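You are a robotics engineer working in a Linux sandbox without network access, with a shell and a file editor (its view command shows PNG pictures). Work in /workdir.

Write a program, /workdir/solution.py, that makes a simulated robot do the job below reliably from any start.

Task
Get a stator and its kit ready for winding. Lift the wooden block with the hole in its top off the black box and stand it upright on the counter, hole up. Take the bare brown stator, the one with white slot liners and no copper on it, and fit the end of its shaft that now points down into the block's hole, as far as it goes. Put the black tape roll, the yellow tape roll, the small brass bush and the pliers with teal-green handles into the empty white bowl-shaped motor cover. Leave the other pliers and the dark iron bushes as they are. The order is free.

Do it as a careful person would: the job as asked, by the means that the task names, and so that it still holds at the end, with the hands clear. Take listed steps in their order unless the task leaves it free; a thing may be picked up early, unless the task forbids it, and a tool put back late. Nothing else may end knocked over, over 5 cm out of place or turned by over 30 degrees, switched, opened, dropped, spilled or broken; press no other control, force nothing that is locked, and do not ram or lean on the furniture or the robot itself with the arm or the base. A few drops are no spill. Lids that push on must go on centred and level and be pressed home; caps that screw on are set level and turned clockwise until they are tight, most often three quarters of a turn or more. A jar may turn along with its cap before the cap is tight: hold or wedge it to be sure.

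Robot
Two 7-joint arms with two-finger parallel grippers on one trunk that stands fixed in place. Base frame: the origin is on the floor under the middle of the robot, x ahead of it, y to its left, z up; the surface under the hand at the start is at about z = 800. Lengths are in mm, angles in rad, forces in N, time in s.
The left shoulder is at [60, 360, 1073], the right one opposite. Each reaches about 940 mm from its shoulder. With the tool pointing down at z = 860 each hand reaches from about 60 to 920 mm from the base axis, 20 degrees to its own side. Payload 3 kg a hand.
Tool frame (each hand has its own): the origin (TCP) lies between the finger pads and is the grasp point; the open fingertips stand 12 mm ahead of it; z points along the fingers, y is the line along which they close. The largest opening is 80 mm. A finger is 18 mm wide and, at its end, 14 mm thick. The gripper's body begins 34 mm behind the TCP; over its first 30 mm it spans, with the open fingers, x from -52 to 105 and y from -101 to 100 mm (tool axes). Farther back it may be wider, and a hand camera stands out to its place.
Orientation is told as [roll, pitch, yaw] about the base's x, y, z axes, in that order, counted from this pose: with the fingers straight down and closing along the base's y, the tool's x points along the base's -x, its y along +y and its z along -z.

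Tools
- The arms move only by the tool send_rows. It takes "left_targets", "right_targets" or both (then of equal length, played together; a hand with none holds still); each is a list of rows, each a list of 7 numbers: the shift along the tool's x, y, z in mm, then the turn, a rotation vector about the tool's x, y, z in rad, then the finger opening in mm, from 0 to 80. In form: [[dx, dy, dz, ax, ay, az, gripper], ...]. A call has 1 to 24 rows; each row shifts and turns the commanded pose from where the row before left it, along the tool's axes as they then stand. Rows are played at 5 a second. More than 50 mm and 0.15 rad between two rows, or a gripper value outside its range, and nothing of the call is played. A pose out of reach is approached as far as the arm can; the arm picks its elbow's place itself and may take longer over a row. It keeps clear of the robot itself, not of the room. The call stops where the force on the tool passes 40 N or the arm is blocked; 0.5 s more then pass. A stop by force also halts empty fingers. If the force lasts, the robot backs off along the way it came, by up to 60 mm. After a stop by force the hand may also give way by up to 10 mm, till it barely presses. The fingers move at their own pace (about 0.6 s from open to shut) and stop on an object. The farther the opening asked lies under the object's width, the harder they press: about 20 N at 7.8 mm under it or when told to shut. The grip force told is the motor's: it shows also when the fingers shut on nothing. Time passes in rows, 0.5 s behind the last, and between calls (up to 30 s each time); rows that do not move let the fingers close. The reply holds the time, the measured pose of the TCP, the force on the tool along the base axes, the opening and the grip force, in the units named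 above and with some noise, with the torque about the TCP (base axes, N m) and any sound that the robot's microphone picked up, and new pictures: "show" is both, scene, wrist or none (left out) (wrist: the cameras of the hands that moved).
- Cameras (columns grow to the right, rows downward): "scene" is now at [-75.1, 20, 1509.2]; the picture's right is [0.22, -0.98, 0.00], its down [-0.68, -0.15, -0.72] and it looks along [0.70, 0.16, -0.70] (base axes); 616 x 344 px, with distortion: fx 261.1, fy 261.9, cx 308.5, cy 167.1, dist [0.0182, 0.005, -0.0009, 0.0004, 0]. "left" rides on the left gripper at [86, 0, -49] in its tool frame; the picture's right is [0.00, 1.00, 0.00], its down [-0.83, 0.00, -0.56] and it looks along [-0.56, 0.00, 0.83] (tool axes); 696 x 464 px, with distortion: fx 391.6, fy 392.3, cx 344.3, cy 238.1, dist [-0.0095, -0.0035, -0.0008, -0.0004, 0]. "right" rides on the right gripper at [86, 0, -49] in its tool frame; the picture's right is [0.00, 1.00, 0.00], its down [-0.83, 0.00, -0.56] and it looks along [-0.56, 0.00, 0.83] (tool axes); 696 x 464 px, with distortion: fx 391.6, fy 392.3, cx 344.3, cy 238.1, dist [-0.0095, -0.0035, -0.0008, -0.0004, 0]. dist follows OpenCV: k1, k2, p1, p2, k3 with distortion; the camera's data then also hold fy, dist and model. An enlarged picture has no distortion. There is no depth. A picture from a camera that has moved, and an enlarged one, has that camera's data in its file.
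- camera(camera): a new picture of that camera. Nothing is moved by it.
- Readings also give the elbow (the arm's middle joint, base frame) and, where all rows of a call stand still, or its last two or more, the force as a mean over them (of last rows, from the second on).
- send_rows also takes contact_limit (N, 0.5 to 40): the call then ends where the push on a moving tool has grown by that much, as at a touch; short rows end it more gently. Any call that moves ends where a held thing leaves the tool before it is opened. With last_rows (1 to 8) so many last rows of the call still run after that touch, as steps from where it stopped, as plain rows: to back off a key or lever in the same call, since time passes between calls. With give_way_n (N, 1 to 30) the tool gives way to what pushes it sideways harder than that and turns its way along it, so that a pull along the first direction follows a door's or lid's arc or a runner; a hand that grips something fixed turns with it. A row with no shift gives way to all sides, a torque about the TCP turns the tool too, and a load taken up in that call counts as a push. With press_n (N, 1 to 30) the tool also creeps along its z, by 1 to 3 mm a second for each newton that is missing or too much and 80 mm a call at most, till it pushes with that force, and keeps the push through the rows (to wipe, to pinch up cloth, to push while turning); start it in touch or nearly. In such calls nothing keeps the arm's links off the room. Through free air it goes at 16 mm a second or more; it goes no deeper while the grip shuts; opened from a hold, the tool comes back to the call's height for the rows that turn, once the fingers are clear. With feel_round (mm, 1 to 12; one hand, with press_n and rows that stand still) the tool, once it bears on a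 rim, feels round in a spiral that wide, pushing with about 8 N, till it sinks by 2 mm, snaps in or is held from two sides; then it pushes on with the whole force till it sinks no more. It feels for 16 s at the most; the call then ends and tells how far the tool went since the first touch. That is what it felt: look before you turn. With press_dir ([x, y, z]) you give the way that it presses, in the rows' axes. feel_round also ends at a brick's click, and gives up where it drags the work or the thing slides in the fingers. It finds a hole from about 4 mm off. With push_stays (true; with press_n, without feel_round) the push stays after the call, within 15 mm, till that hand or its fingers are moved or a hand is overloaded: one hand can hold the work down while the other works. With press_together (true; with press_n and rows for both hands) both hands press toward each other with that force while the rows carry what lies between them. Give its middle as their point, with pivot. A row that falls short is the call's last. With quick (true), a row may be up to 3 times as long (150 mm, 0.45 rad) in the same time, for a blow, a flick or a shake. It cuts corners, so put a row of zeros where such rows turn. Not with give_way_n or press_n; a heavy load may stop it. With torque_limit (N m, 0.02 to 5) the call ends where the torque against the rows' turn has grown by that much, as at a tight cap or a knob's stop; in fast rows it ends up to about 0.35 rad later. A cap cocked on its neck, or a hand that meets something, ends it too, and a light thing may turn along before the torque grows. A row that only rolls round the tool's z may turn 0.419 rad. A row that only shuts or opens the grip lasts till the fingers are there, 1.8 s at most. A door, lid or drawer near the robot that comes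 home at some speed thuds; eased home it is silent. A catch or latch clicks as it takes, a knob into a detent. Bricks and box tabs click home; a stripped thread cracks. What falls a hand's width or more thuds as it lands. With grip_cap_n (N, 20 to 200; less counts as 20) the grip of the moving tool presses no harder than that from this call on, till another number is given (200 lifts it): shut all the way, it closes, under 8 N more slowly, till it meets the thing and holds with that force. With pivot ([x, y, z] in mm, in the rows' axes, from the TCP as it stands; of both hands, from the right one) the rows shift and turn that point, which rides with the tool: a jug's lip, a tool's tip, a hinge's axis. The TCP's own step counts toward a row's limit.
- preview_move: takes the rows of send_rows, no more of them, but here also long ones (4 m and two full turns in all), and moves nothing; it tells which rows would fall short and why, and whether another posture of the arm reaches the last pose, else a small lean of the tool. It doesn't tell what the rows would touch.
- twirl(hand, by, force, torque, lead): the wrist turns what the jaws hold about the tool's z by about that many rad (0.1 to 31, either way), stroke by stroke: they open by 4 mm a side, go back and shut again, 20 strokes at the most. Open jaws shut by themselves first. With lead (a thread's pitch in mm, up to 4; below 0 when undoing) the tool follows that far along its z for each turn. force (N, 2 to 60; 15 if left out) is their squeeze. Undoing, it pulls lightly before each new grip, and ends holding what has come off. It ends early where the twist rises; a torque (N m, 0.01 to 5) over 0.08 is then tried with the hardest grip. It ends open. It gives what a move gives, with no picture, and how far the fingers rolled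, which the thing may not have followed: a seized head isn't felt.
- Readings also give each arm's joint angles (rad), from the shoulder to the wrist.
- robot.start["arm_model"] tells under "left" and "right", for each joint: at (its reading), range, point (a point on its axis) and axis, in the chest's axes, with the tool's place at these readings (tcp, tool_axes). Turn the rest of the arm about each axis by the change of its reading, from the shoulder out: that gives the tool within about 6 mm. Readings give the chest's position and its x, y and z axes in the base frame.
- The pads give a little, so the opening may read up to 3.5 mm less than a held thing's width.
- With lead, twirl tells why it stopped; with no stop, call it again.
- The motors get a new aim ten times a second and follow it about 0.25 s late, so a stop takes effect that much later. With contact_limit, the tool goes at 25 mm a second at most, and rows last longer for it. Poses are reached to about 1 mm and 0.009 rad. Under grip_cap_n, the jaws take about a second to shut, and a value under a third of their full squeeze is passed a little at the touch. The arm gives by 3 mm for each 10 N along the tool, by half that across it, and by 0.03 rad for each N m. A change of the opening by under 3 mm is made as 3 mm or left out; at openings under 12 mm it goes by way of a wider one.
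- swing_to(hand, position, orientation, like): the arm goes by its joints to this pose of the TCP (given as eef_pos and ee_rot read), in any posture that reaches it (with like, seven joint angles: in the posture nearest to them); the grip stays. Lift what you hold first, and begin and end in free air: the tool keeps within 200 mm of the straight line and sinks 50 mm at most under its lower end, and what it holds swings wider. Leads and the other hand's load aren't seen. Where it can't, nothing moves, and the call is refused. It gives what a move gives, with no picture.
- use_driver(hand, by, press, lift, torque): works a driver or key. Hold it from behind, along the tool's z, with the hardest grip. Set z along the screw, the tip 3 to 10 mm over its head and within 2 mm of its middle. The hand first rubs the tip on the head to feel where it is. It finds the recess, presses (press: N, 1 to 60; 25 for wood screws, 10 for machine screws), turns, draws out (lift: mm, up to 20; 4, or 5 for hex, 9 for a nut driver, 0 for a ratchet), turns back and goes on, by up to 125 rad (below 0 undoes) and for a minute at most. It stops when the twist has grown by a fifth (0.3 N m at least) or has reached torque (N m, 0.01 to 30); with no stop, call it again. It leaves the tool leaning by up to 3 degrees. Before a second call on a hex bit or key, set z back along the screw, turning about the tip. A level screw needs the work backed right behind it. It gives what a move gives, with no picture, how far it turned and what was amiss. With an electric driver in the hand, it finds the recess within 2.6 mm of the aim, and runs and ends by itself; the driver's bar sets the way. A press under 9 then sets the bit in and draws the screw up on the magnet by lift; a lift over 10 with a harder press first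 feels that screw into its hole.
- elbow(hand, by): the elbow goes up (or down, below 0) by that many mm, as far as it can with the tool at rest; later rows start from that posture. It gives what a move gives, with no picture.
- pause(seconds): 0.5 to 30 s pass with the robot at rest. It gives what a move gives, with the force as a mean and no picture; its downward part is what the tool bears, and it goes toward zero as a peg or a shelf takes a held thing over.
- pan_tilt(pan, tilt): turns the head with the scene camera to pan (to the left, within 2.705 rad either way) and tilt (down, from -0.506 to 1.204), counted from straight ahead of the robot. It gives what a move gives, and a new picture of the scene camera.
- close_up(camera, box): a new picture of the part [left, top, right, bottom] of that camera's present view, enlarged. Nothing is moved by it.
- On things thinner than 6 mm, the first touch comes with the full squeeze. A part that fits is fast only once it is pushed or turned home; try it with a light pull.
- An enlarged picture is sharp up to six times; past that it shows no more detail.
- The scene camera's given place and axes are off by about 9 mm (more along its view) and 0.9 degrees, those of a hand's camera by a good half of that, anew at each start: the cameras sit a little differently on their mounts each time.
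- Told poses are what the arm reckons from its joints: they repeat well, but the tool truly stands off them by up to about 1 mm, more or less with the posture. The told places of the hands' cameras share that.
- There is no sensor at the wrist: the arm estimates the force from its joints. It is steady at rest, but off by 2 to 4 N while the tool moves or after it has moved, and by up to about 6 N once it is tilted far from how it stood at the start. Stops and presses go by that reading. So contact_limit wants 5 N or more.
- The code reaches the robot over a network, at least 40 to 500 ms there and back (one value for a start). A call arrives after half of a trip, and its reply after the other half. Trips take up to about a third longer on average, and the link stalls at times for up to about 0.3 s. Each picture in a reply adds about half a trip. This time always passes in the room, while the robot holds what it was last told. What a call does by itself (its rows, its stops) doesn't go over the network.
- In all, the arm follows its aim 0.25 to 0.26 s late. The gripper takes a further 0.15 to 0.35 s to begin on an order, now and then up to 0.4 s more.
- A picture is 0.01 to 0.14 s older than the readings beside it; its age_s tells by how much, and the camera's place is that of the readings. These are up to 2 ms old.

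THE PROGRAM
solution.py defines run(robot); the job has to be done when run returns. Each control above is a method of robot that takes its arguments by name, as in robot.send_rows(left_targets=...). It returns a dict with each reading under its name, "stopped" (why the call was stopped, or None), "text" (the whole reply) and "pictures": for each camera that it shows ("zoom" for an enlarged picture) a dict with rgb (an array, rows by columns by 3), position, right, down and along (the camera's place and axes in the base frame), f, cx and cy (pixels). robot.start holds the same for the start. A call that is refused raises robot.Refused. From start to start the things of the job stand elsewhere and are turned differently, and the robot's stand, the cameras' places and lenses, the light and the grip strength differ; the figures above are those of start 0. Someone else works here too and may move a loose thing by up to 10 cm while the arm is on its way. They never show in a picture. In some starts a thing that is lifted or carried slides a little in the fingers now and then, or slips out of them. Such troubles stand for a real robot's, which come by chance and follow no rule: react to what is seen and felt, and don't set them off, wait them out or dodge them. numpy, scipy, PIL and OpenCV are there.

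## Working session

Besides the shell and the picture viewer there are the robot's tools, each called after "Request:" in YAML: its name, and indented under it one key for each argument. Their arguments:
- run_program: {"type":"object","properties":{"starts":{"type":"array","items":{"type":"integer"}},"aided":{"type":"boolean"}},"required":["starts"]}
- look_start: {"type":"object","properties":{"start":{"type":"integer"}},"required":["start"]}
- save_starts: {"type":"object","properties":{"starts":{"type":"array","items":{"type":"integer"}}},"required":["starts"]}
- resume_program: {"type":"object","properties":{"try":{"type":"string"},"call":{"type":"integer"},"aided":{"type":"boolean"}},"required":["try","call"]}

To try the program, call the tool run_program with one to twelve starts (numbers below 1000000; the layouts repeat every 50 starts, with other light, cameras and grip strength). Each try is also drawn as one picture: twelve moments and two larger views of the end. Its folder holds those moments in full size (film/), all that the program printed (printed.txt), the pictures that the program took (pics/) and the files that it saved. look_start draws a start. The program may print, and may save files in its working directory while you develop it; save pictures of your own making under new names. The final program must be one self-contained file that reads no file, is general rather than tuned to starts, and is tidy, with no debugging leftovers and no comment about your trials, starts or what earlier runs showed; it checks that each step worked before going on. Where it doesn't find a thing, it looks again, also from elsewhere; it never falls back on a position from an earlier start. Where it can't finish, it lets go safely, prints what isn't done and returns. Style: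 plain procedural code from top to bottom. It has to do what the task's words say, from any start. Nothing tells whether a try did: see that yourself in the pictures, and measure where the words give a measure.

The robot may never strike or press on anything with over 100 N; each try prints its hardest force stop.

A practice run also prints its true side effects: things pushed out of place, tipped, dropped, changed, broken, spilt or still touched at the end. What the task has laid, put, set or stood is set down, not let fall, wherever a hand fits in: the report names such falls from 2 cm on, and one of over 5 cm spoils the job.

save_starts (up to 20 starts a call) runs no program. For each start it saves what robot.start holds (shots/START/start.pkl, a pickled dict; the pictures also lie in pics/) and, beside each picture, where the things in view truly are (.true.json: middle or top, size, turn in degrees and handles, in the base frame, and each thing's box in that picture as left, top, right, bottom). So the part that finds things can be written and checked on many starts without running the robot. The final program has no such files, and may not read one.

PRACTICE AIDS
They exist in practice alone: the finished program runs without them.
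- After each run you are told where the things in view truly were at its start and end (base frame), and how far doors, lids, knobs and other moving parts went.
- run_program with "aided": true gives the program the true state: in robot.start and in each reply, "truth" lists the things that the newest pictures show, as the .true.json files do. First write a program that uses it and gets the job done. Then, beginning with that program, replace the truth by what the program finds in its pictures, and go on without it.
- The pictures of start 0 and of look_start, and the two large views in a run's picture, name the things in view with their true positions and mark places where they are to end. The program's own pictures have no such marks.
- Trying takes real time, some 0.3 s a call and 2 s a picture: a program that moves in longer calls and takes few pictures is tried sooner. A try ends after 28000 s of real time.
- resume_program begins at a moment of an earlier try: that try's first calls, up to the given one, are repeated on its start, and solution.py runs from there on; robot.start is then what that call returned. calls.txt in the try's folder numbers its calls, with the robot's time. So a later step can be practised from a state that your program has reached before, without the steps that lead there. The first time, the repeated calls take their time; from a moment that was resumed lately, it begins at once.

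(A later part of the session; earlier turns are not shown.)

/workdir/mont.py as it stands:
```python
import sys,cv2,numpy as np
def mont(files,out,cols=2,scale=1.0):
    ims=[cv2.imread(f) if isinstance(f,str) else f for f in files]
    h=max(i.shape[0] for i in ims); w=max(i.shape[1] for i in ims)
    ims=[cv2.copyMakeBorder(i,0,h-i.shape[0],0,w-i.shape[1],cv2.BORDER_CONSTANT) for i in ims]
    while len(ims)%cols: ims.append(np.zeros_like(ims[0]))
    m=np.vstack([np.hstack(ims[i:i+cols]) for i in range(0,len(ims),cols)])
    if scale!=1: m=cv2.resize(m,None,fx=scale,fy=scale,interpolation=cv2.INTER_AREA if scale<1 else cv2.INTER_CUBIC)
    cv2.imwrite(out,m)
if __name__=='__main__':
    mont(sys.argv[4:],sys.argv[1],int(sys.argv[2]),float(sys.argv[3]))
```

Request:
run_program:
  starts: [0]
  aided: true

```text
start 0: the program ran to its end; ended at 80 s after 51 calls; force stops 0; side effects: none; picture: runs/007_start0/film.png
truly, at the start (base frame, mm): wooden stator stand middle [610.0, -230.0, 905.0], turned -90.0 degrees; bare stator middle [392.0, 90.0, 866.0], turned -82.0 degrees; stator stand hole top [610.0, -230.0, 924.0], turned -90.0 degrees; insulating tape roll middle [507.0, 331.0, 809.0], turned -90.0 degrees; spare cover top [640.0, 70.0, 807.0], turned -90.0 degrees; yellow tape roll middle [490.0, 210.0, 809.0], turned -90.0 degrees; brass shaft bush middle [515.0, 21.0, 807.0], turned 117.0 degrees; teal nose pliers middle [450.0, 365.0, 808.0], turned -5.0 degrees; slate fan motor shaft middle [618.0, 505.0, 920.0], turned to 0.0 degrees (shut 0.0, open 360.0); gold fan motor shaft middle [635.0, 302.0, 879.0], turned to 0.0 degrees (shut 0.0, open 360.0); gold fan motor middle [635.0, 302.0, 833.0], turned -70.0 degrees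; bottle cap middle [447.0, 647.0, 1093.0], turned -30.0 degrees; slate fan motor middle [618.0, 505.0, 833.0], turned -40.0 degrees; wound stator middle [802.0, 342.0, 879.0], turned -80.0 degrees; teal nose pliers handle middle [433.0, 388.0, 816.0], turned to 1.0 degrees (shut 0.0, open 34.0); red nose pliers middle [455.0, 395.0, 805.0], turned -15.0 degrees
truly, at the end (base frame, mm): wooden stator stand middle [610.0, -230.0, 905.0], turned -90.0 degrees; bare stator middle [392.0, 90.0, 866.0], turned -82.0 degrees; stator stand hole top [610.0, -230.0, 924.0], turned -90.0 degrees; insulating tape roll middle [640.0, 91.0, 825.0], turned -92.0 degrees; spare cover top [640.0, 69.0, 807.0], turned -89.0 degrees; yellow tape roll middle [641.0, 38.0, 823.0], turned -91.0 degrees; brass shaft bush middle [515.0, 21.0, 807.0], turned 117.0 degrees; teal nose pliers middle [447.0, 381.0, 814.0], turned -24.0 degrees; gold fan motor shaft middle [635.0, 302.0, 879.0], turned to 0.0 degrees (shut 0.0, open 360.0); gold fan motor middle [635.0, 302.0, 833.0], turned -70.0 degrees; threading wire middle [693.0, 179.0, 805.0], turned -90.0 degrees; spare motor cover middle [640.0, 69.0, 833.0], turned -89.0 degrees; cardboard sheet middle [722.0, 212.0, 801.0], turned -90.0 degrees; wound stator middle [806.0, 151.0, 879.0], turned -80.0 degrees; brass motor cover middle [806.0, 151.0, 815.0], turned -90.0 degrees; wound stator middle [802.0, 342.0, 879.0], turned -80.0 degrees
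truly, parts that move: slate fan motor shaft turns from 0 (shut) to 360 (open) degrees: 0 at the start, 0 to 0 on the way, 0 at the end; gold fan motor shaft turns from 0 (shut) to 360 (open) degrees: 0 at the start, 0 to 0 on the way, 0 at the end; teal nose pliers handle turns from 0 (shut) to 34 (open) degrees: 1 at the start, -0 to 5 on the way, 5 at the end; red nose pliers handle turns from 0 (shut) to 34 (open) degrees: 2 at the start, 2 to 2 on the way, 2 at the end; bearing drawer slides from 0 (shut) to 300 (open) mm: 0 at the start, 0 to 0 on the way, 0 at the end; brown fan motor shaft turns from 0 (shut) to 360 (open) degrees: 0 at the start, 0 to 0 on the way, 0 at the end; capacitor drawer slides from 0 (shut) to 300 (open) mm: 0 at the start, 0 to 0 on the way, 0 at the end; pink combination pliers handle turns from 0 (shut) to 34 (open) degrees: 5 at the start, 5 to 5 on the way, 5 at the end
] T [0.01, 0.02, 0.16] gap 39.4 19.4
over left t 41.6 [640.5, 42.6, 876.2] [0.002, -0.002, -1.571] F [1.1, 0.9, -0.3] T [-0.1, 0.07, 0.07] gap 39.4 20.1
    insulating tape roll ([640.0, 88.0, 825.0], -92.0, 19)
    yellow tape roll ([641.0, 42.0, 864.0], -90.0, 1)
    brass shaft bush ([515.0, 21.0, 807.0], 117.0, 0)
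    teal nose pliers ([450.0, 365.0, 808.0], -5.0, 18)
STOP stopped in row 2 (left hand): the force on the tool changed by as much as was asked; the commanded pose now lies on the row's line, as far along as the tool got
down left t 44.9 [639.8, 42.7, 838.5] [0.0, -0.002, -1.571] F [0.5, -1.4, 0.6] T [0.08, -0.02, 0.18] gap 39.4 19.4
    insulating tape roll ([639.0, 93.0, 825.0], -93.0, 18)
    yellow tape roll ([640.0, 42.0, 826.0], -90.0, 3)
    brass shaft bush ([515.0, 21.0, 807.0], 117.0, 0)
    teal nose pliers ([450.0, 365.0, 808.0], -5.0, 18)
    insulating tape roll ([640.0, 91.0, 825.0], -92.0, 18)
    yellow tape roll ([641.0, 38.0, 823.0], -91.0, 22)
    brass shaft bush ([515.0, 21.0, 807.0], 117.0, 0)
    teal nose pliers ([450.0, 365.0, 808.0], -5.0, 18)
STOP stopped in row 1 (left hand): the force on the tool changed by as much as was asked; the commanded pose now lies on the row's line, as far along as the tool got
at left t 57.0 [420.8, 373.2, 824.3] [0.295, -0.002, -0.14] F [-0.5, 0.5, 1.6] T [-0.06, 0.08, 0.07] gap 58.2 0.1
grip left t 59.4 [421.2, 373.7, 824.1] [0.296, 0.0, -0.141] F [0.5, 0.0, -0.1] T [0.05, 0.07, 0.1] gap 49.3 19.4
STOP stopped in row 4 (left hand): the held thing left the tool; the commanded pose is now the measured one
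over left t 66.8 [595.7, 69.5, 916.1] [-0.004, 0.478, 0.002] F [2.0, 0.1, 0.5] T [-0.05, 0.16, 0.38] gap 0.0 14.7
    insulating tape roll ([640.0, 91.0, 825.0], -92.0, 18)
    yellow tape roll ([641.0, 38.0, 823.0], -91.0, 22)
    brass shaft bush ([515.0, 21.0, 807.0], 117.0, 0)
    teal nose pliers ([447.0, 381.0, 814.0], -24.0, 161)
down left t 70.2 [595.1, 70.1, 866.1] [0.002, 0.48, 0.0] F [0.4, 0.1, -0.2] T [0.0, 0.02, 0.24] gap 0.0 14.6
    insulating tape roll ([640.0, 91.0, 825.0], -92.0, 18)
    yellow tape roll ([641.0, 38.0, 823.0], -91.0, 22)
    brass shaft bush ([515.0, 21.0, 807.0], 117.0, 0)
    teal nose pliers ([447.0, 381.0, 814.0], -24.0, 161)
    insulating tape roll ([640.0, 91.0, 825.0], -92.0, 18)
    yellow tape roll ([641.0, 38.0, 823.0], -91.0, 22)
    brass shaft bush ([515.0, 21.0, 807.0], 117.0, 0)
    teal nose pliers ([447.0, 381.0, 814.0], -24.0, 161)
```

```bash
cd /workdir/runs/007_start0; head -c 3600 printed.txt | grep -v "^    [bt]"; python3 ../../mont.py ../../v/a.png 2 0.7 b.png c.png
```

```text
{'stopped': None, 'text': 'left hand would fall short: row 2, 3 (row 2: the arm is stretched; short by 345.0 mm and 0.0 rad; another posture of the arm reaches the last pose)', 'left hand would fall short': 'row 2, 3 (row 2: the arm is stretched; short by 345.0 mm and 0.0 rad; another posture of the arm reaches the last pose)', 'pictures': {}}
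left hand would fall short: row 2 (row 2: joint 7 at its end (1 is at the shoulder); short by 0.0 mm and 0.244 rad; another posture of the arm reaches the last pose)
every row is in reach
at left t 9.0 [507.5, 309.0, 819.9] [0.002, -0.003, 0.0] F [1.3, -0.3, 0.6] T [0.05, 0.18, 0.14] gap 25.9 0.1
grip left t 10.9 [507.4, 309.0, 819.9] [0.002, -0.003, 0.0] F [1.4, -0.3, 0.7] T [0.05, 0.18, 0.15] gap 14.4 20.1
over left t 17.9 [639.8, 66.1, 876.5] [-0.003, -0.002, 0.002] F [0.1, 0.0, 1.3] T [-0.05, 0.01, 0.15] gap 14.2 19.8
    insulating tape roll ([639.0, 89.0, 865.0], -91.0, 0)
    yellow tape roll ([490.0, 210.0, 809.0], -90.0, 0)
STOP stopped in row 2 (left hand): the force on the tool changed by as much as was asked; the commanded pose now lies on the row's line, as far along as the tool got
down left t 21.3 [640.5, 66.4, 837.6] [-0.002, 0.0, 0.002] F [0.9, 0.5, 0.1] T [-0.09, 0.09, 0.07] gap 14.2 20.1
    insulating tape roll ([640.0, 89.0, 827.0], -91.0, 0)
    yellow tape roll ([490.0, 210.0, 809.0], -90.0, 0)
    insulating tape roll ([640.0, 88.0, 825.0], -92.0, 19)
    yellow tape roll ([490.0, 210.0, 809.0], -90.0, 0)
at left t 33.0 [490.3, 210.6, 819.6] [-0.003, -0.007, -1.564] F [0.7, -0.2, 0.1] T [0.0, 0.01, 0.15] gap 56.3 0.0
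grip left t 34.9 [490.2, 210.7, 819.7] [-0.003, -0.007, -1.564] F [0.8, -0.3, 0.1] T [0.01, 0.02, 0.16] gap 39.4 19.4
over left t 41.6 [640.5, 42.6, 876.2] [0.002, -0.002, -1.571] F [1.1, 0.9, -0.3] T [-0.1, 0.07, 0.07] gap 39.4 20.1
    insulating tape roll ([640.0, 88.0, 825.0], -92.0, 19)
    yellow tape roll ([641.0, 42.0, 864.0], -90.0, 1)
STOP stopped in row 2 (left hand): the force on the tool changed by as much as was asked; the commanded pose now lies on the row's line, as far along as the tool got
down left t 44.9 [639.8, 42.7, 838.5] [0.0, -0.002, -1.571] F [0.5, -1.4, 0.6] T [0.08, -0.02, 0.18] gap 39.4 19.4
    insulating tape roll ([639.0, 93.0, 825.0], -93.0, 18)
    yellow tape roll ([640.0, 42.0, 826.0], -90.0, 3)
    insulating tape roll ([640.0, 91.0, 825.0], -92.0, 18)
    yellow tape roll ([641.0, 38.0, 823.0], -91.0, 22)
STOP stopped in row 1 (left hand): the force on the tool changed by as much as was asked; the commanded pose now lies on the row's line, as far along as the tool got
at left t 57.0 [420.8, 373.2, 824.3] [0.295, -0.002, -0.14] F [-0.5, 0.5, 1.6] T [-0.06, 0.08, 0.07] gap 58.2 0.1
grip left t 59.4 [421.2, 373.7, 824.1] [0.296, 0.0, -0.141] F [0.5, 0.0, -0.1] T [0.05, 0.07, 0.1] gap 49.3 19.4
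STOP stopped in row 4 (left hand): the held thing left the tool; the commanded pose is now 
```

View /workdir/v/a.png

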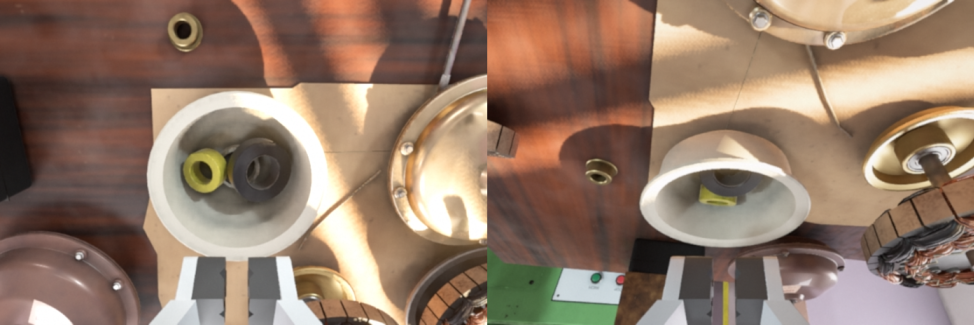

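```bash
cd /workdir; python3 -c "
import pickle,numpy as np
A=[pickle.load(open(f'shots/{s}/start.pkl','rb')) for s in range(40)]
for k in ['left_eef_pos','right_eef_pos','left_ee_rot','right_ee_rot']:
    a=np.array([s[k] for s in A]); print(k,a.min(0),a.max(0))
for k in ['f','cx','cy']:
    a=np.array([s['pictures']['left'][k] for s in A]); print(k,a.min(0),a.max(0))
a=np.array([s['pictures']['left']['position']-s['left_eef_pos'] for s in A]); print(a.min(0),a.max(0))
a=np.array([s['pictures']['left']['along'] for s in A]); print(a.min(0),a.max(0))
print(set(s['pictures']['left']['rgb'].shape for s in A))
"
mkdir -p src; cat > src/10_motion.py <<'E'
# ---------------------------------------------------------------- moving the arms

def unit(vector):
    return np.asarray(vector, float) / np.linalg.norm(vector)


def heading(angle):
    return np.array([np.cos(angle), np.sin(angle), 0.0])


def bearing(vector):
    return float(np.arctan2(vector[1], vector[0]))


def wrapped(angle):
    return (angle + np.pi) % (2 * np.pi) - np.pi


def turn(rotation_vector):
    return Rotation.from_rotvec(rotation_vector).as_matrix()


def at_height(point, z):
    return np.array([point[0], point[1], z], float)


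def apart(a, b):
    return float(np.hypot(a[0] - b[0], a[1] - b[1]))


def tool_axes(yaw, pitch=0.0, roll=0.0):
    return Rotation.from_euler("xyz", [roll, pitch, yaw]).as_matrix() @ FINGERS_DOWN


def tool_pose(hand):
    roll, pitch, yaw = NOW[hand + "_ee_rot"]
    return np.array(NOW[hand + "_eef_pos"], float), tool_axes(yaw, pitch, roll)


def note(reply):
    NOW.update(reply)
    return reply


def easy_yaw(hand, position):
    """The yaw at which the last joint stands in the middle of its range."""
    return bearing(position - SHOULDER[hand]) - SIDE[hand] * np.pi / 4


def coordinates(hand, position, axes):
    """A pose as x, y, z, lean about x, lean about y and a yaw within the last joint's range."""
    hinge = np.cross(UP, -axes[:, 2])
    lean = hinge / max(np.linalg.norm(hinge), 1e-9) * np.arccos(np.clip(-axes[2, 2], -1, 1))
    middle = easy_yaw(hand, position)
    yaw = middle + wrapped(bearing(-(turn(-lean) @ axes)[:, 0]) - middle)
    return np.array([*position, lean[0], lean[1], yaw])


def within_reach(hand, position, axes):
    """A quick test of the arm's length and of the last joint's range."""
    flange = position - 207 * axes[:, 2]
    inward = SHOULDER[hand] - flange
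    wrist = flange + 88 * unit(inward - (inward @ axes[:, 2]) * axes[:, 2])
    twist = coordinates(hand, position, axes)[5] - easy_yaw(hand, position)
    return 270 < np.linalg.norm(wrist - SHOULDER[hand]) < 700 and abs(twist) < 2.6


def rows_through(hand, poses, step=40.0, swing=0.13):
    """Rows that take the tool from where it stands through the poses."""
    position, axes = tool_pose(hand)
    rows = []
    for goal in poses:
        begin = coordinates(hand, position, axes)
        way = coordinates(hand, *goal) - begin
        count = int(max(np.linalg.norm(way[:3]) / step, np.linalg.norm(way[3:]) / swing)) + 1
        for i in range(1, count + 1):
            c = begin + way * i / count
            new_axes = turn([c[3], c[4], 0]) @ tool_axes(c[5])
            spin = Rotation.from_matrix(axes.T @ new_axes).as_rotvec()
            rows.append([float(v) for v in (*(axes.T @ (c[:3] - position)), *spin, OPENING[hand])])
            position, axes = c[:3], new_axes
    return rows


def move(robot, hand, poses, step=40.0, swing=0.13, **options):
    """Move through the poses; returns why the arm stopped early, or None."""
    rows = rows_through(hand, poses, step, swing)
    for first in range(0, len(rows), 24):
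        reply = note(robot.send_rows(**{hand + "_targets": rows[first:first + 24]}, **options))
        if reply["stopped"]:
            return reply["stopped"]
    return None
E
cat > src/00_head.py <<'E'
"""Stand the block on the counter, seat the bare stator in it and put the kit into the white cover."""
import itertools

import cv2
import numpy as np
from scipy import ndimage
from scipy.optimize import least_squares, minimize
from scipy.spatial.transform import Rotation

COUNTER = 800.0
UP = np.array([0.0, 0.0, 1.0])
FINGERS_DOWN = np.diag([-1.0, 1.0, -1.0])
SIDE = {"left": 1, "right": -1}
OTHER = {"left": "right", "right": "left"}
SHOULDER = {hand: np.array([60.0, 360.0 * side, 1073.0]) for hand, side in SIDE.items()}
CAMERA_PLACE = np.array([86.0, 0.0, -49.0])
CAMERA_SLANT = 0.595

NOW = {}
OPENING = {}


E
cat src/00_head.py src/10_motion.py > solution.py; cat >> solution.py <<'E'

import pickle
def view_pose(target, height, yaw, slant):
    axes = tool_axes(yaw, CAMERA_SLANT - slant)
    eye = at_height(target, COUNTER + height) - heading(yaw) * height * np.tan(slant)
    return eye - axes @ CAMERA_PLACE, axes
def run(robot):
    note(robot.start); OPENING.update(left=80, right=80)
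    D = []
    park = lambda h: move(robot, h, [(np.array([400, 430 * SIDE[h], 1260.]), tool_axes(0))])
    park('left')
    for h, views in (('right', [(480, -210, 480, 0, .1), (480, -120, 440, -1.4, .45), (480, 80, 440, 0, .05), (640, 30, 440, 0, .55), (520, 100, 440, 1.5, .5), (420, -60, 440, 2.7, .4)]),
                     ('left', [(480, 400, 480, 0, .1), (480, 380, 440, 1.4, .45), (480, 170, 440, 0, .05), (640, 270, 440, 0, .55), (520, 150, 440, -1.5, .5), (420, 260, 440, -2.7, .4)])):
        for x, y, z, yaw, sl in views:
            p = view_pose((x, y), z, yaw, sl)
            s = move(robot, h, [p])
            r = note(robot.camera(camera=h))
            e = np.linalg.norm(tool_pose(h)[0] - p[0])
            if s or e > 6 or not within_reach(h, *p): print(h, x, y, s, e, within_reach(h, *p))
            D.append({'hand': h, 'pic': r['pictures'][h], 'pose': tool_pose(h), 'truth': r.get('truth')})
        park(h)
    pickle.dump(D, open('views.pkl', 'wb'))
E
```

```text
left_eef_pos [ 449.9  205.  1136. ] [ 617.4  416.  1245.7]
right_eef_pos [ 477.9 -277.1 1145.7] [ 672.6  -79.  1244.2]
left_ee_rot [-0.002 -0.002 -0.005] [0.003 0.002 0.002]
right_ee_rot [-0.002 -0.002 -0.002] [0.002 0.002 0.003]
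f 391.6 391.6
cx 344.3 344.3
cy 238.1 238.1
[-87.4  -0.7  44.4] [-84.3   0.9  48.5]
[ 0.5605 -0.0026 -0.8282] [ 0.5639  0.0018 -0.8258]
{(464, 696, 3)}
```

Request:
run_program:
  starts: [0,3,5,8,21,20,37,39]
  aided: true

```text
start 0: the program ran to its end; ended at 55 s after 27 calls; force stops 0; side effects: none; picture: runs/008_start0/film.png
truly, at the start (base frame, mm): wooden stator stand middle [610.0, -230.0, 905.0], turned -90.0 degrees; bare stator middle [392.0, 90.0, 866.0], turned -82.0 degrees; stator stand hole top [610.0, -230.0, 924.0], turned -90.0 degrees; insulating tape roll middle [507.0, 331.0, 809.0], turned -90.0 degrees; spare cover top [640.0, 70.0, 807.0], turned -90.0 degrees; yellow tape roll middle [490.0, 210.0, 809.0], turned -90.0 degrees; brass shaft bush middle [515.0, 21.0, 807.0], turned 117.0 degrees; teal nose pliers middle [450.0, 365.0, 808.0], turned -5.0 degrees; slate fan motor shaft middle [618.0, 505.0, 920.0], turned to 0.0 degrees (shut 0.0, open 360.0); gold fan motor shaft middle [635.0, 302.0, 879.0], turned to 0.0 degrees (shut 0.0, open 360.0); gold fan motor middle [635.0, 302.0, 833.0], turned -70.0 degrees; bottle cap middle [447.0, 647.0, 1093.0], turned -30.0 degrees; slate fan motor middle [618.0, 505.0, 833.0], turned -40.0 degrees; wound stator middle [802.0, 342.0, 879.0], turned -80.0 degrees; teal nose pliers handle middle [433.0, 388.0, 816.0], turned to 1.0 degrees (shut 0.0, open 34.0); red nose pliers middle [455.0, 395.0, 805.0], turned -15.0 degrees
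truly, at the end (base frame, mm): wooden stator stand middle [610.0, -230.0, 905.0], turned -90.0 degrees; bare stator middle [392.0, 90.0, 866.0], turned -82.0 degrees; stator stand hole top [610.0, -230.0, 924.0], turned -90.0 degrees; insulating tape roll middle [507.0, 331.0, 809.0], turned -90.0 degrees; spare cover top [640.0, 70.0, 807.0], turned -90.0 degrees; yellow tape roll middle [490.0, 210.0, 809.0], turned -90.0 degrees; brass shaft bush middle [515.0, 21.0, 807.0], turned 117.0 degrees; teal nose pliers middle [450.0, 365.0, 808.0], turned -5.0 degrees; bottle cap middle [447.0, 647.0, 1093.0], turned -30.0 degrees; water bottle middle [447.0, 647.0, 949.0], turned -30.0 degrees; slate fan motor shaft middle [618.0, 505.0, 920.0], turned to 0.0 degrees (shut 0.0, open 360.0); teal nose pliers handle middle [433.0, 388.0, 816.0], turned to 1.0 degrees (shut 0.0, open 34.0)
truly, parts that move: slate fan motor shaft turns from 0 (shut) to 360 (open) degrees: 0 at the start, 0 to 0 on the way, 0 at the end; gold fan motor shaft turns from 0 (shut) to 360 (open) degrees: 0 at the start, 0 to 0 on the way, 0 at the end; teal nose pliers handle turns from 0 (shut) to 34 (open) degrees: 1 at the start, 1 to 1 on the way, 1 at the end; brown fan motor shaft turns from 0 (shut) to 360 (open) degrees: 0 at the start, 0 to 0 on the way, 0 at the end; red nose pliers handle turns from 0 (shut) to 34 (open) degrees: 2 at the start, 2 to 2 on the way, 2 at the end
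right 480 -120 None 0.2574689855190232 False

start 3: the program ran to its end; ended at 47 s after 27 calls; force stops 0; side effects: none; picture: runs/008_start3/film.png
truly, at the start (base frame, mm): wooden stator stand middle [560.0, -230.0, 905.0], turned -90.0 degrees; bare stator middle [342.0, 90.0, 866.0], turned -82.0 degrees; stator stand hole top [560.0, -230.0, 924.0], turned -90.0 degrees; insulating tape roll middle [457.0, 331.0, 809.0], turned -90.0 degrees; spare cover top [590.0, 70.0, 807.0], turned -90.0 degrees; yellow tape roll middle [474.0, 102.0, 809.0], turned 79.0 degrees; brass shaft bush middle [502.0, -95.0, 807.0], turned 39.0 degrees; teal nose pliers middle [400.0, 365.0, 808.0], turned -5.0 degrees; gold fan motor shaft middle [585.0, 302.0, 879.0], turned to 0.0 degrees (shut 0.0, open 360.0); black ballast box middle [560.0, -230.0, 827.0], turned -90.0 degrees; brown fan motor shaft middle [749.0, -135.0, 895.0], turned to 0.0 degrees (shut 0.0, open 360.0); slate fan motor shaft middle [568.0, 505.0, 920.0], turned to 0.0 degrees (shut 0.0, open 360.0); bottle cap middle [397.0, 647.0, 1093.0], turned -30.0 degrees; gold fan motor middle [585.0, 302.0, 833.0], turned -70.0 degrees; brown fan motor middle [749.0, -135.0, 842.0], turned -90.0 degrees; teal nose pliers handle middle [383.0, 388.0, 816.0], turned to 1.0 degrees (shut 0.0, open 34.0)
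truly, at the end (base frame, mm): wooden stator stand middle [560.0, -230.0, 905.0], turned -90.0 degrees; bare stator middle [342.0, 90.0, 866.0], turned -82.0 degrees; stator stand hole top [560.0, -230.0, 924.0], turned -90.0 degrees; insulating tape roll middle [457.0, 331.0, 809.0], turned -90.0 degrees; spare cover top [590.0, 70.0, 807.0], turned -90.0 degrees; yellow tape roll middle [474.0, 102.0, 809.0], turned 79.0 degrees; brass shaft bush middle [502.0, -95.0, 807.0], turned 39.0 degrees; teal nose pliers middle [400.0, 365.0, 808.0], turned -5.0 degrees; bottle cap middle [397.0, 647.0, 1093.0], turned -30.0 degrees; slate fan motor shaft middle [568.0, 505.0, 920.0], turned to 0.0 degrees (shut 0.0, open 360.0); water bottle middle [397.0, 647.0, 949.0], turned -30.0 degrees; gold fan motor shaft middle [585.0, 302.0, 879.0], turned to 0.0 degrees (shut 0.0, open 360.0); teal nose pliers handle middle [383.0, 388.0, 816.0], turned to 1.0 degrees (shut 0.0, open 34.0)
truly, parts that move: gold fan motor shaft turns from 0 (shut) to 360 (open) degrees: 0 at the start, 0 to 0 on the way, 0 at the end; brown fan motor shaft turns from 0 (shut) to 360 (open) degrees: 0 at the start, 0 to 0 on the way, 0 at the end; slate fan motor shaft turns from 0 (shut) to 360 (open) degrees: 0 at the start, 0 to 0 on the way, 0 at the end; teal nose pliers handle turns from 0 (shut) to 34 (open) degrees: 1 at the start, 1 to 1 on the way, 1 at the end; red nose pliers handle turns from 0 (shut) to 34 (open) degrees: 2 at the start, 2 to 2 on the way, 2 at the end
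right 480 -120 None 1.3184601166044612 False

start 5: the program ran to its end; ended at 44 s after 27 calls; force stops 0; side effects: none; picture: runs/008_start5/film.png
truly, at the start (base frame, mm): wooden stator stand middle [610.0, -230.0, 905.0], turned -90.0 degrees; bare stator middle [392.0, 90.0, 866.0], turned -82.0 degrees; stator stand hole top [610.0, -230.0, 924.0], turned -90.0 degrees; insulating tape roll middle [507.0, 331.0, 809.0], turned -90.0 degrees; spare cover top [640.0, 70.0, 807.0], turned -90.0 degrees; yellow tape roll middle [518.0, 129.0, 809.0], turned -14.0 degrees; brass shaft bush middle [523.0, 3.0, 807.0], turned -151.0 degrees; teal nose pliers middle [450.0, 365.0, 808.0], turned -5.0 degrees; gold fan motor shaft middle [635.0, 302.0, 879.0], turned to 0.0 degrees (shut 0.0, open 360.0); black ballast box middle [610.0, -230.0, 827.0], turned -90.0 degrees; brown fan motor shaft middle [799.0, -135.0, 895.0], turned to 0.0 degrees (shut 0.0, open 360.0); slate fan motor shaft middle [618.0, 505.0, 920.0], turned to 0.0 degrees (shut 0.0, open 360.0); gold fan motor middle [635.0, 302.0, 833.0], turned -70.0 degrees; bottle cap middle [447.0, 647.0, 1093.0], turned -30.0 degrees; brown fan motor middle [799.0, -135.0, 842.0], turned -90.0 degrees; teal nose pliers handle middle [433.0, 388.0, 816.0], turned to 1.0 degrees (shut 0.0, open 34.0)
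truly, at the end (base frame, mm): wooden stator stand middle [610.0, -230.0, 905.0], turned -90.0 degrees; bare stator middle [392.0, 90.0, 866.0], turned -82.0 degrees; stator stand hole top [610.0, -230.0, 924.0], turned -90.0 degrees; insulating tape roll middle [507.0, 331.0, 809.0], turned -90.0 degrees; spare cover top [640.0, 70.0, 807.0], turned -90.0 degrees; yellow tape roll middle [518.0, 129.0, 809.0], turned -14.0 degrees; brass shaft bush middle [523.0, 3.0, 807.0], turned -151.0 degrees; teal nose pliers middle [450.0, 365.0, 808.0], turned -5.0 degrees; bottle cap middle [447.0, 647.0, 1093.0], turned -30.0 degrees; water bottle middle [447.0, 647.0, 949.0], turned -30.0 degrees; slate fan motor shaft middle [618.0, 505.0, 920.0], turned to 0.0 degrees (shut 0.0, open 360.0); teal nose pliers handle middle [433.0, 388.0, 816.0], turned to 1.0 degrees (shut 0.0, open 34.0)
truly, parts that move: gold fan motor shaft turns from 0 (shut) to 360 (open) degrees: 0 at the start, 0 to 0 on the way, 0 at the end; brown fan motor shaft turns from 0 (shut) to 360 (open) degrees: 0 at the start, 0 to 0 on the way, 0 at the end; slate fan motor shaft turns from 0 (shut) to 360 (open) degrees: 0 at the start, 0 to 0 on the way, 0 at the end; teal nose pliers handle turns from 0 (shut) to 34 (open) degrees: 1 at the start, 1 to 1 on the way, 1 at the end; red nose pliers handle turns from 0 (shut) to 34 (open) degrees: 2 at the start, 2 to 2 on the way, 2 at the end
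right 480 -120 None 1.2558679532509007 False

start 8: the program ran to its end; ended at 50 s after 27 calls; force stops 0; side effects: none; picture: runs/008_start8/film.png
truly, at the start (base frame, mm): wooden stator stand middle [810.0, -230.0, 905.0], turned -90.0 degrees; bare stator middle [592.0, 90.0, 866.0], turned -82.0 degrees; stator stand hole top [810.0, -230.0, 924.0], turned -90.0 degrees; insulating tape roll middle [707.0, 331.0, 809.0], turned -90.0 degrees; spare cover top [840.0, 70.0, 807.0], turned -90.0 degrees; yellow tape roll middle [690.0, 210.0, 809.0], turned -90.0 degrees; brass shaft bush middle [636.0, -68.0, 807.0], turned 81.0 degrees; teal nose pliers middle [650.0, 365.0, 808.0], turned -5.0 degrees; yellow screwdriver middle [635.0, 273.0, 812.0], turned 85.0 degrees; teal nose pliers handle middle [633.0, 388.0, 816.0], turned to 1.0 degrees (shut 0.0, open 34.0); red nose pliers middle [655.0, 395.0, 805.0], turned -15.0 degrees; gold fan motor shaft middle [835.0, 302.0, 879.0], turned to 0.0 degrees (shut 0.0, open 360.0); red nose pliers handle middle [646.0, 419.0, 805.0], turned to 2.0 degrees (shut 0.0, open 34.0); bottle cap middle [647.0, 647.0, 1093.0], turned -30.0 degrees; gold fan motor middle [835.0, 302.0, 833.0], turned -70.0 degrees; pink combination pliers middle [628.0, 506.0, 807.0], turned -19.0 degrees
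truly, at the end (base frame, mm): wooden stator stand middle [810.0, -230.0, 905.0], turned -90.0 degrees; bare stator middle [592.0, 90.0, 866.0], turned -82.0 degrees; stator stand hole top [810.0, -230.0, 924.0], turned -90.0 degrees; insulating tape roll middle [707.0, 331.0, 809.0], turned -90.0 degrees; yellow tape roll middle [690.0, 210.0, 809.0], turned -90.0 degrees; brass shaft bush middle [636.0, -68.0, 807.0], turned 81.0 degrees; teal nose pliers middle [650.0, 365.0, 808.0], turned -5.0 degrees; bottle cap middle [647.0, 647.0, 1093.0], turned -30.0 degrees
truly, parts that move: teal nose pliers handle turns from 0 (shut) to 34 (open) degrees: 1 at the start, 1 to 1 on the way, 1 at the end; gold fan motor shaft turns from 0 (shut) to 360 (open) degrees: 0 at the start, 0 to 0 on the way, 0 at the end; red nose pliers handle turns from 0 (shut) to 34 (open) degrees: 2 at the start, 2 to 2 on the way, 2 at the end; pink combination pliers handle turns from 0 (shut) to 34 (open) degrees: 5 at the start, 5 to 5 on the way, 5 at the end; slate fan motor shaft turns from 0 (shut) to 360 (open) degrees: 0 at the start, 0 to 0 on the way, 0 at the end
right 480 -120 None 0.5686796219324873 False

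start 21: the program ran to its end; ended at 43 s after 27 calls; force stops 0; side effects: none; picture: runs/008_start21/film.png
truly, at the start (base frame, mm): wooden stator stand middle [610.0, -230.0, 905.0], turned -90.0 degrees; bare stator middle [392.0, 91.0, 866.0], turned -82.0 degrees; stator stand hole top [610.0, -230.0, 924.0], turned -90.0 degrees; insulating tape roll middle [507.0, 331.0, 809.0], turned -90.0 degrees; spare cover top [640.0, 70.0, 807.0], turned -90.0 degrees; yellow tape roll middle [335.0, 376.0, 809.0], turned -88.0 degrees; brass shaft bush middle [535.0, -85.0, 807.0], turned 124.0 degrees; teal nose pliers middle [450.0, 365.0, 808.0], turned -5.0 degrees; black ballast box middle [610.0, -230.0, 827.0], turned -90.0 degrees; brown fan motor shaft middle [799.0, -135.0, 895.0], turned to 0.0 degrees (shut 0.0, open 360.0); bottle cap middle [447.0, 647.0, 1093.0], turned -30.0 degrees; gold fan motor shaft middle [635.0, 302.0, 879.0], turned to 0.0 degrees (shut 0.0, open 360.0); slate fan motor shaft middle [618.0, 505.0, 920.0], turned to 0.0 degrees (shut 0.0, open 360.0); spare motor cover middle [640.0, 70.0, 833.0], turned -90.0 degrees; brown fan motor middle [799.0, -135.0, 842.0], turned -90.0 degrees; gold fan motor middle [635.0, 302.0, 833.0], turned -70.0 degrees
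truly, at the end (base frame, mm): wooden stator stand middle [610.0, -230.0, 905.0], turned -90.0 degrees; bare stator middle [392.0, 91.0, 866.0], turned -82.0 degrees; stator stand hole top [610.0, -230.0, 924.0], turned -90.0 degrees; insulating tape roll middle [507.0, 331.0, 809.0], turned -90.0 degrees; spare cover top [640.0, 70.0, 807.0], turned -90.0 degrees; yellow tape roll middle [335.0, 376.0, 809.0], turned -88.0 degrees; brass shaft bush middle [535.0, -85.0, 807.0], turned 124.0 degrees; teal nose pliers middle [450.0, 365.0, 808.0], turned -5.0 degrees; bottle cap middle [447.0, 647.0, 1093.0], turned -30.0 degrees; water bottle middle [447.0, 647.0, 949.0], turned -30.0 degrees; slate fan motor shaft middle [618.0, 505.0, 920.0], turned to 0.0 degrees (shut 0.0, open 360.0); teal nose pliers handle middle [433.0, 388.0, 816.0], turned to 1.0 degrees (shut 0.0, open 34.0)
truly, parts that move: brown fan motor shaft turns from 0 (shut) to 360 (open) degrees: 0 at the start, 0 to 0 on the way, 0 at the end; gold fan motor shaft turns from 0 (shut) to 360 (open) degrees: 0 at the start, 0 to 0 on the way, 0 at the end; slate fan motor shaft turns from 0 (shut) to 360 (open) degrees: 0 at the start, 0 to 0 on the way, 0 at the end; teal nose pliers handle turns from 0 (shut) to 34 (open) degrees: 1 at the start, 1 to 1 on the way, 1 at the end; red nose pliers handle turns from 0 (shut) to 34 (open) degrees: 2 at the start, 2 to 2 on the way, 2 at the end
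right 480 -120 None 0.7086773450318335 False

start 20: the program ran to its end; ended at 44 s after 27 calls; force stops 0; side effects: none; picture: runs/008_start20/film.png
truly, at the start (base frame, mm): wooden stator stand middle [610.0, -180.0, 905.0], turned -90.0 degrees; bare stator middle [392.0, 140.0, 866.0], turned -82.0 degrees; stator stand hole top [610.0, -180.0, 924.0], turned -90.0 degrees; insulating tape roll middle [507.0, 381.0, 809.0], turned -90.0 degrees; spare cover top [622.0, 134.0, 807.0], turned -4.0 degrees; yellow tape roll middle [490.0, 260.0, 809.0], turned -90.0 degrees; brass shaft bush middle [552.0, -19.0, 807.0], turned 20.0 degrees; teal nose pliers middle [450.0, 415.0, 808.0], turned -5.0 degrees; brown fan motor shaft middle [799.0, -85.0, 895.0], turned to 0.0 degrees (shut 0.0, open 360.0); gold fan motor shaft middle [635.0, 352.0, 879.0], turned to 0.0 degrees (shut 0.0, open 360.0); black ballast box middle [610.0, -180.0, 827.0], turned -90.0 degrees; slate fan motor shaft middle [618.0, 555.0, 920.0], turned to 0.0 degrees (shut 0.0, open 360.0); bottle cap middle [447.0, 697.0, 1093.0], turned -30.0 degrees; brown fan motor middle [799.0, -85.0, 842.0], turned -90.0 degrees; gold fan motor middle [635.0, 352.0, 833.0], turned -70.0 degrees; teal nose pliers handle middle [433.0, 438.0, 816.0], turned to 1.0 degrees (shut 0.0, open 34.0)
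truly, at the end (base frame, mm): wooden stator stand middle [610.0, -180.0, 905.0], turned -90.0 degrees; bare stator middle [392.0, 140.0, 866.0], turned -82.0 degrees; stator stand hole top [610.0, -180.0, 924.0], turned -90.0 degrees; insulating tape roll middle [507.0, 381.0, 809.0], turned -90.0 degrees; spare cover top [622.0, 134.0, 807.0], turned -4.0 degrees; yellow tape roll middle [490.0, 260.0, 809.0], turned -90.0 degrees; brass shaft bush middle [552.0, -19.0, 807.0], turned 20.0 degrees; teal nose pliers middle [450.0, 415.0, 808.0], turned -5.0 degrees; bottle cap middle [447.0, 697.0, 1093.0], turned -30.0 degrees; slate fan motor shaft middle [618.0, 555.0, 920.0], turned to 0.0 degrees (shut 0.0, open 360.0); water bottle middle [447.0, 697.0, 949.0], turned -30.0 degrees; teal nose pliers handle middle [433.0, 438.0, 816.0], turned to 1.0 degrees (shut 0.0, open 34.0)
truly, parts that move: brown fan motor shaft turns from 0 (shut) to 360 (open) degrees: 0 at the start, 0 to 0 on the way, 0 at the end; gold fan motor shaft turns from 0 (shut) to 360 (open) degrees: 0 at the start, 0 to 0 on the way, 0 at the end; slate fan motor shaft turns from 0 (shut) to 360 (open) degrees: 0 at the start, 0 to 0 on the way, 0 at the end; teal nose pliers handle turns from 0 (shut) to 34 (open) degrees: 1 at the start, 1 to 1 on the way, 1 at the end; red nose pliers handle turns from 0 (shut) to 34 (open) degrees: 2 at the start, 2 to 2 on the way, 2 at the end
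right 480 -120 None 1.2130300324037653 False

start 37: the program ran to its end; ended at 47 s after 27 calls; force stops 0; side effects: none; picture: runs/008_start37/film.png
truly, at the start (base frame, mm): wooden stator stand middle [560.0, -230.0, 905.0], turned -90.0 degrees; bare stator middle [342.0, 90.0, 866.0], turned -82.0 degrees; stator stand hole top [560.0, -230.0, 924.0], turned -90.0 degrees; insulating tape roll middle [457.0, 331.0, 809.0], turned -90.0 degrees; spare cover top [590.0, 70.0, 807.0], turned -90.0 degrees; yellow tape roll middle [440.0, 210.0, 809.0], turned -90.0 degrees; brass shaft bush middle [603.0, -52.0, 807.0], turned 69.0 degrees; teal nose pliers middle [400.0, 365.0, 808.0], turned -5.0 degrees; gold fan motor shaft middle [585.0, 302.0, 879.0], turned to 0.0 degrees (shut 0.0, open 360.0); gold fan motor middle [585.0, 302.0, 833.0], turned -70.0 degrees; spare motor cover middle [590.0, 70.0, 833.0], turned -90.0 degrees; wound stator middle [756.0, 151.0, 879.0], turned -80.0 degrees; threading wire middle [643.0, 179.0, 805.0], turned -90.0 degrees; yellow screwdriver middle [385.0, 273.0, 812.0], turned 85.0 degrees; black ballast box middle [560.0, -230.0, 827.0], turned -90.0 degrees; slate fan motor shaft middle [568.0, 505.0, 920.0], turned to 0.0 degrees (shut 0.0, open 360.0)
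truly, at the end (base frame, mm): wooden stator stand middle [560.0, -230.0, 905.0], turned -90.0 degrees; bare stator middle [342.0, 90.0, 866.0], turned -82.0 degrees; stator stand hole top [560.0, -230.0, 924.0], turned -90.0 degrees; insulating tape roll middle [457.0, 331.0, 809.0], turned -90.0 degrees; spare cover top [590.0, 70.0, 807.0], turned -90.0 degrees; yellow tape roll middle [440.0, 210.0, 809.0], turned -90.0 degrees; brass shaft bush middle [603.0, -52.0, 807.0], turned 69.0 degrees; teal nose pliers middle [400.0, 365.0, 808.0], turned -5.0 degrees; bottle cap middle [397.0, 647.0, 1093.0], turned -30.0 degrees; slate fan motor shaft middle [568.0, 505.0, 920.0], turned to 0.0 degrees (shut 0.0, open 360.0); water bottle middle [397.0, 647.0, 949.0], turned -30.0 degrees; gold fan motor shaft middle [585.0, 302.0, 879.0], turned to 0.0 degrees (shut 0.0, open 360.0); teal nose pliers handle middle [383.0, 388.0, 816.0], turned to 1.0 degrees (shut 0.0, open 34.0)
truly, parts that move: gold fan motor shaft turns from 0 (shut) to 360 (open) degrees: 0 at the start, 0 to 0 on the way, 0 at the end; slate fan motor shaft turns from 0 (shut) to 360 (open) degrees: 0 at the start, 0 to 0 on the way, 0 at the end; brown fan motor shaft turns from 0 (shut) to 360 (open) degrees: 0 at the start, 0 to 0 on the way, 0 at the end; teal nose pliers handle turns from 0 (shut) to 34 (open) degrees: 1 at the start, 1 to 1 on the way, 1 at the end; red nose pliers handle turns from 0 (shut) to 34 (open) degrees: 2 at the start, 2 to 2 on the way, 2 at the end
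right 480 -120 None 0.916525574247235 False

start 39: the program ran to its end; ended at 53 s after 27 calls; force stops 0; side effects: none; picture: runs/008_start39/film.png
truly, at the start (base frame, mm): wooden stator stand middle [610.0, -230.0, 905.0], turned -90.0 degrees; bare stator middle [392.0, 91.0, 866.0], turned -82.0 degrees; stator stand hole top [610.0, -230.0, 924.0], turned -90.0 degrees; insulating tape roll middle [507.0, 331.0, 809.0], turned -90.0 degrees; spare cover top [640.0, 70.0, 807.0], turned -90.0 degrees; yellow tape roll middle [490.0, 210.0, 809.0], turned -90.0 degrees; brass shaft bush middle [446.0, -119.0, 807.0], turned 86.0 degrees; teal nose pliers middle [450.0, 365.0, 808.0], turned -5.0 degrees; brown fan motor shaft middle [799.0, -135.0, 895.0], turned to 0.0 degrees (shut 0.0, open 360.0); black ballast box middle [610.0, -230.0, 827.0], turned -90.0 degrees; slate fan motor shaft middle [618.0, 505.0, 920.0], turned to 0.0 degrees (shut 0.0, open 360.0); bottle cap middle [447.0, 647.0, 1093.0], turned -30.0 degrees; gold fan motor shaft middle [635.0, 302.0, 879.0], turned to 0.0 degrees (shut 0.0, open 360.0); brown fan motor middle [799.0, -135.0, 842.0], turned -90.0 degrees; gold fan motor middle [635.0, 302.0, 833.0], turned -70.0 degrees; slate fan motor middle [618.0, 505.0, 833.0], turned -40.0 degrees
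truly, at the end (base frame, mm): wooden stator stand middle [610.0, -230.0, 905.0], turned -90.0 degrees; bare stator middle [392.0, 91.0, 866.0], turned -82.0 degrees; stator stand hole top [610.0, -230.0, 924.0], turned -90.0 degrees; insulating tape roll middle [507.0, 331.0, 809.0], turned -90.0 degrees; spare cover top [640.0, 70.0, 807.0], turned -90.0 degrees; yellow tape roll middle [490.0, 210.0, 809.0], turned -90.0 degrees; brass shaft bush middle [446.0, -119.0, 807.0], turned 86.0 degrees; teal nose pliers middle [450.0, 365.0, 808.0], turned -5.0 degrees; bottle cap middle [447.0, 647.0, 1093.0], turned -30.0 degrees; water bottle middle [447.0, 647.0, 949.0], turned -30.0 degrees; slate fan motor shaft middle [618.0, 505.0, 920.0], turned to 0.0 degrees (shut 0.0, open 360.0); teal nose pliers handle middle [433.0, 388.0, 816.0], turned to 1.0 degrees (shut 0.0, open 34.0)
truly, parts that move: brown fan motor shaft turns from 0 (shut) to 360 (open) degrees: 0 at the start, 0 to 0 on the way, 0 at the end; slate fan motor shaft turns from 0 (shut) to 360 (open) degrees: 0 at the start, 0 to 0 on the way, 0 at the end; gold fan motor shaft turns from 0 (shut) to 360 (open) degrees: 0 at the start, 0 to 0 on the way, 0 at the end; teal nose pliers handle turns from 0 (shut) to 34 (open) degrees: 1 at the start, 1 to 1 on the way, 1 at the end; red nose pliers handle turns from 0 (shut) to 34 (open) degrees: 2 at the start, 2 to 2 on the way, 2 at the end
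right 480 -120 None 1.7597671989778079 False
```

```bash
cd /workdir; python3 -c "
import pickle
from mont import *
ims=[]
for s,i in [(3,0),(5,1),(8,2),(21,3),(20,4),(37,5),(39,6),(3,7),(5,8),(8,9),(21,10),(37,11)]:
    D=pickle.load(open(f'runs/008_start{s}/views.pkl','rb')); ims.append(D[i]['pic']['rgb'][...,::-1])
mont(ims,'v/a.png',3,0.75)
"
```

```text
(no output)
```

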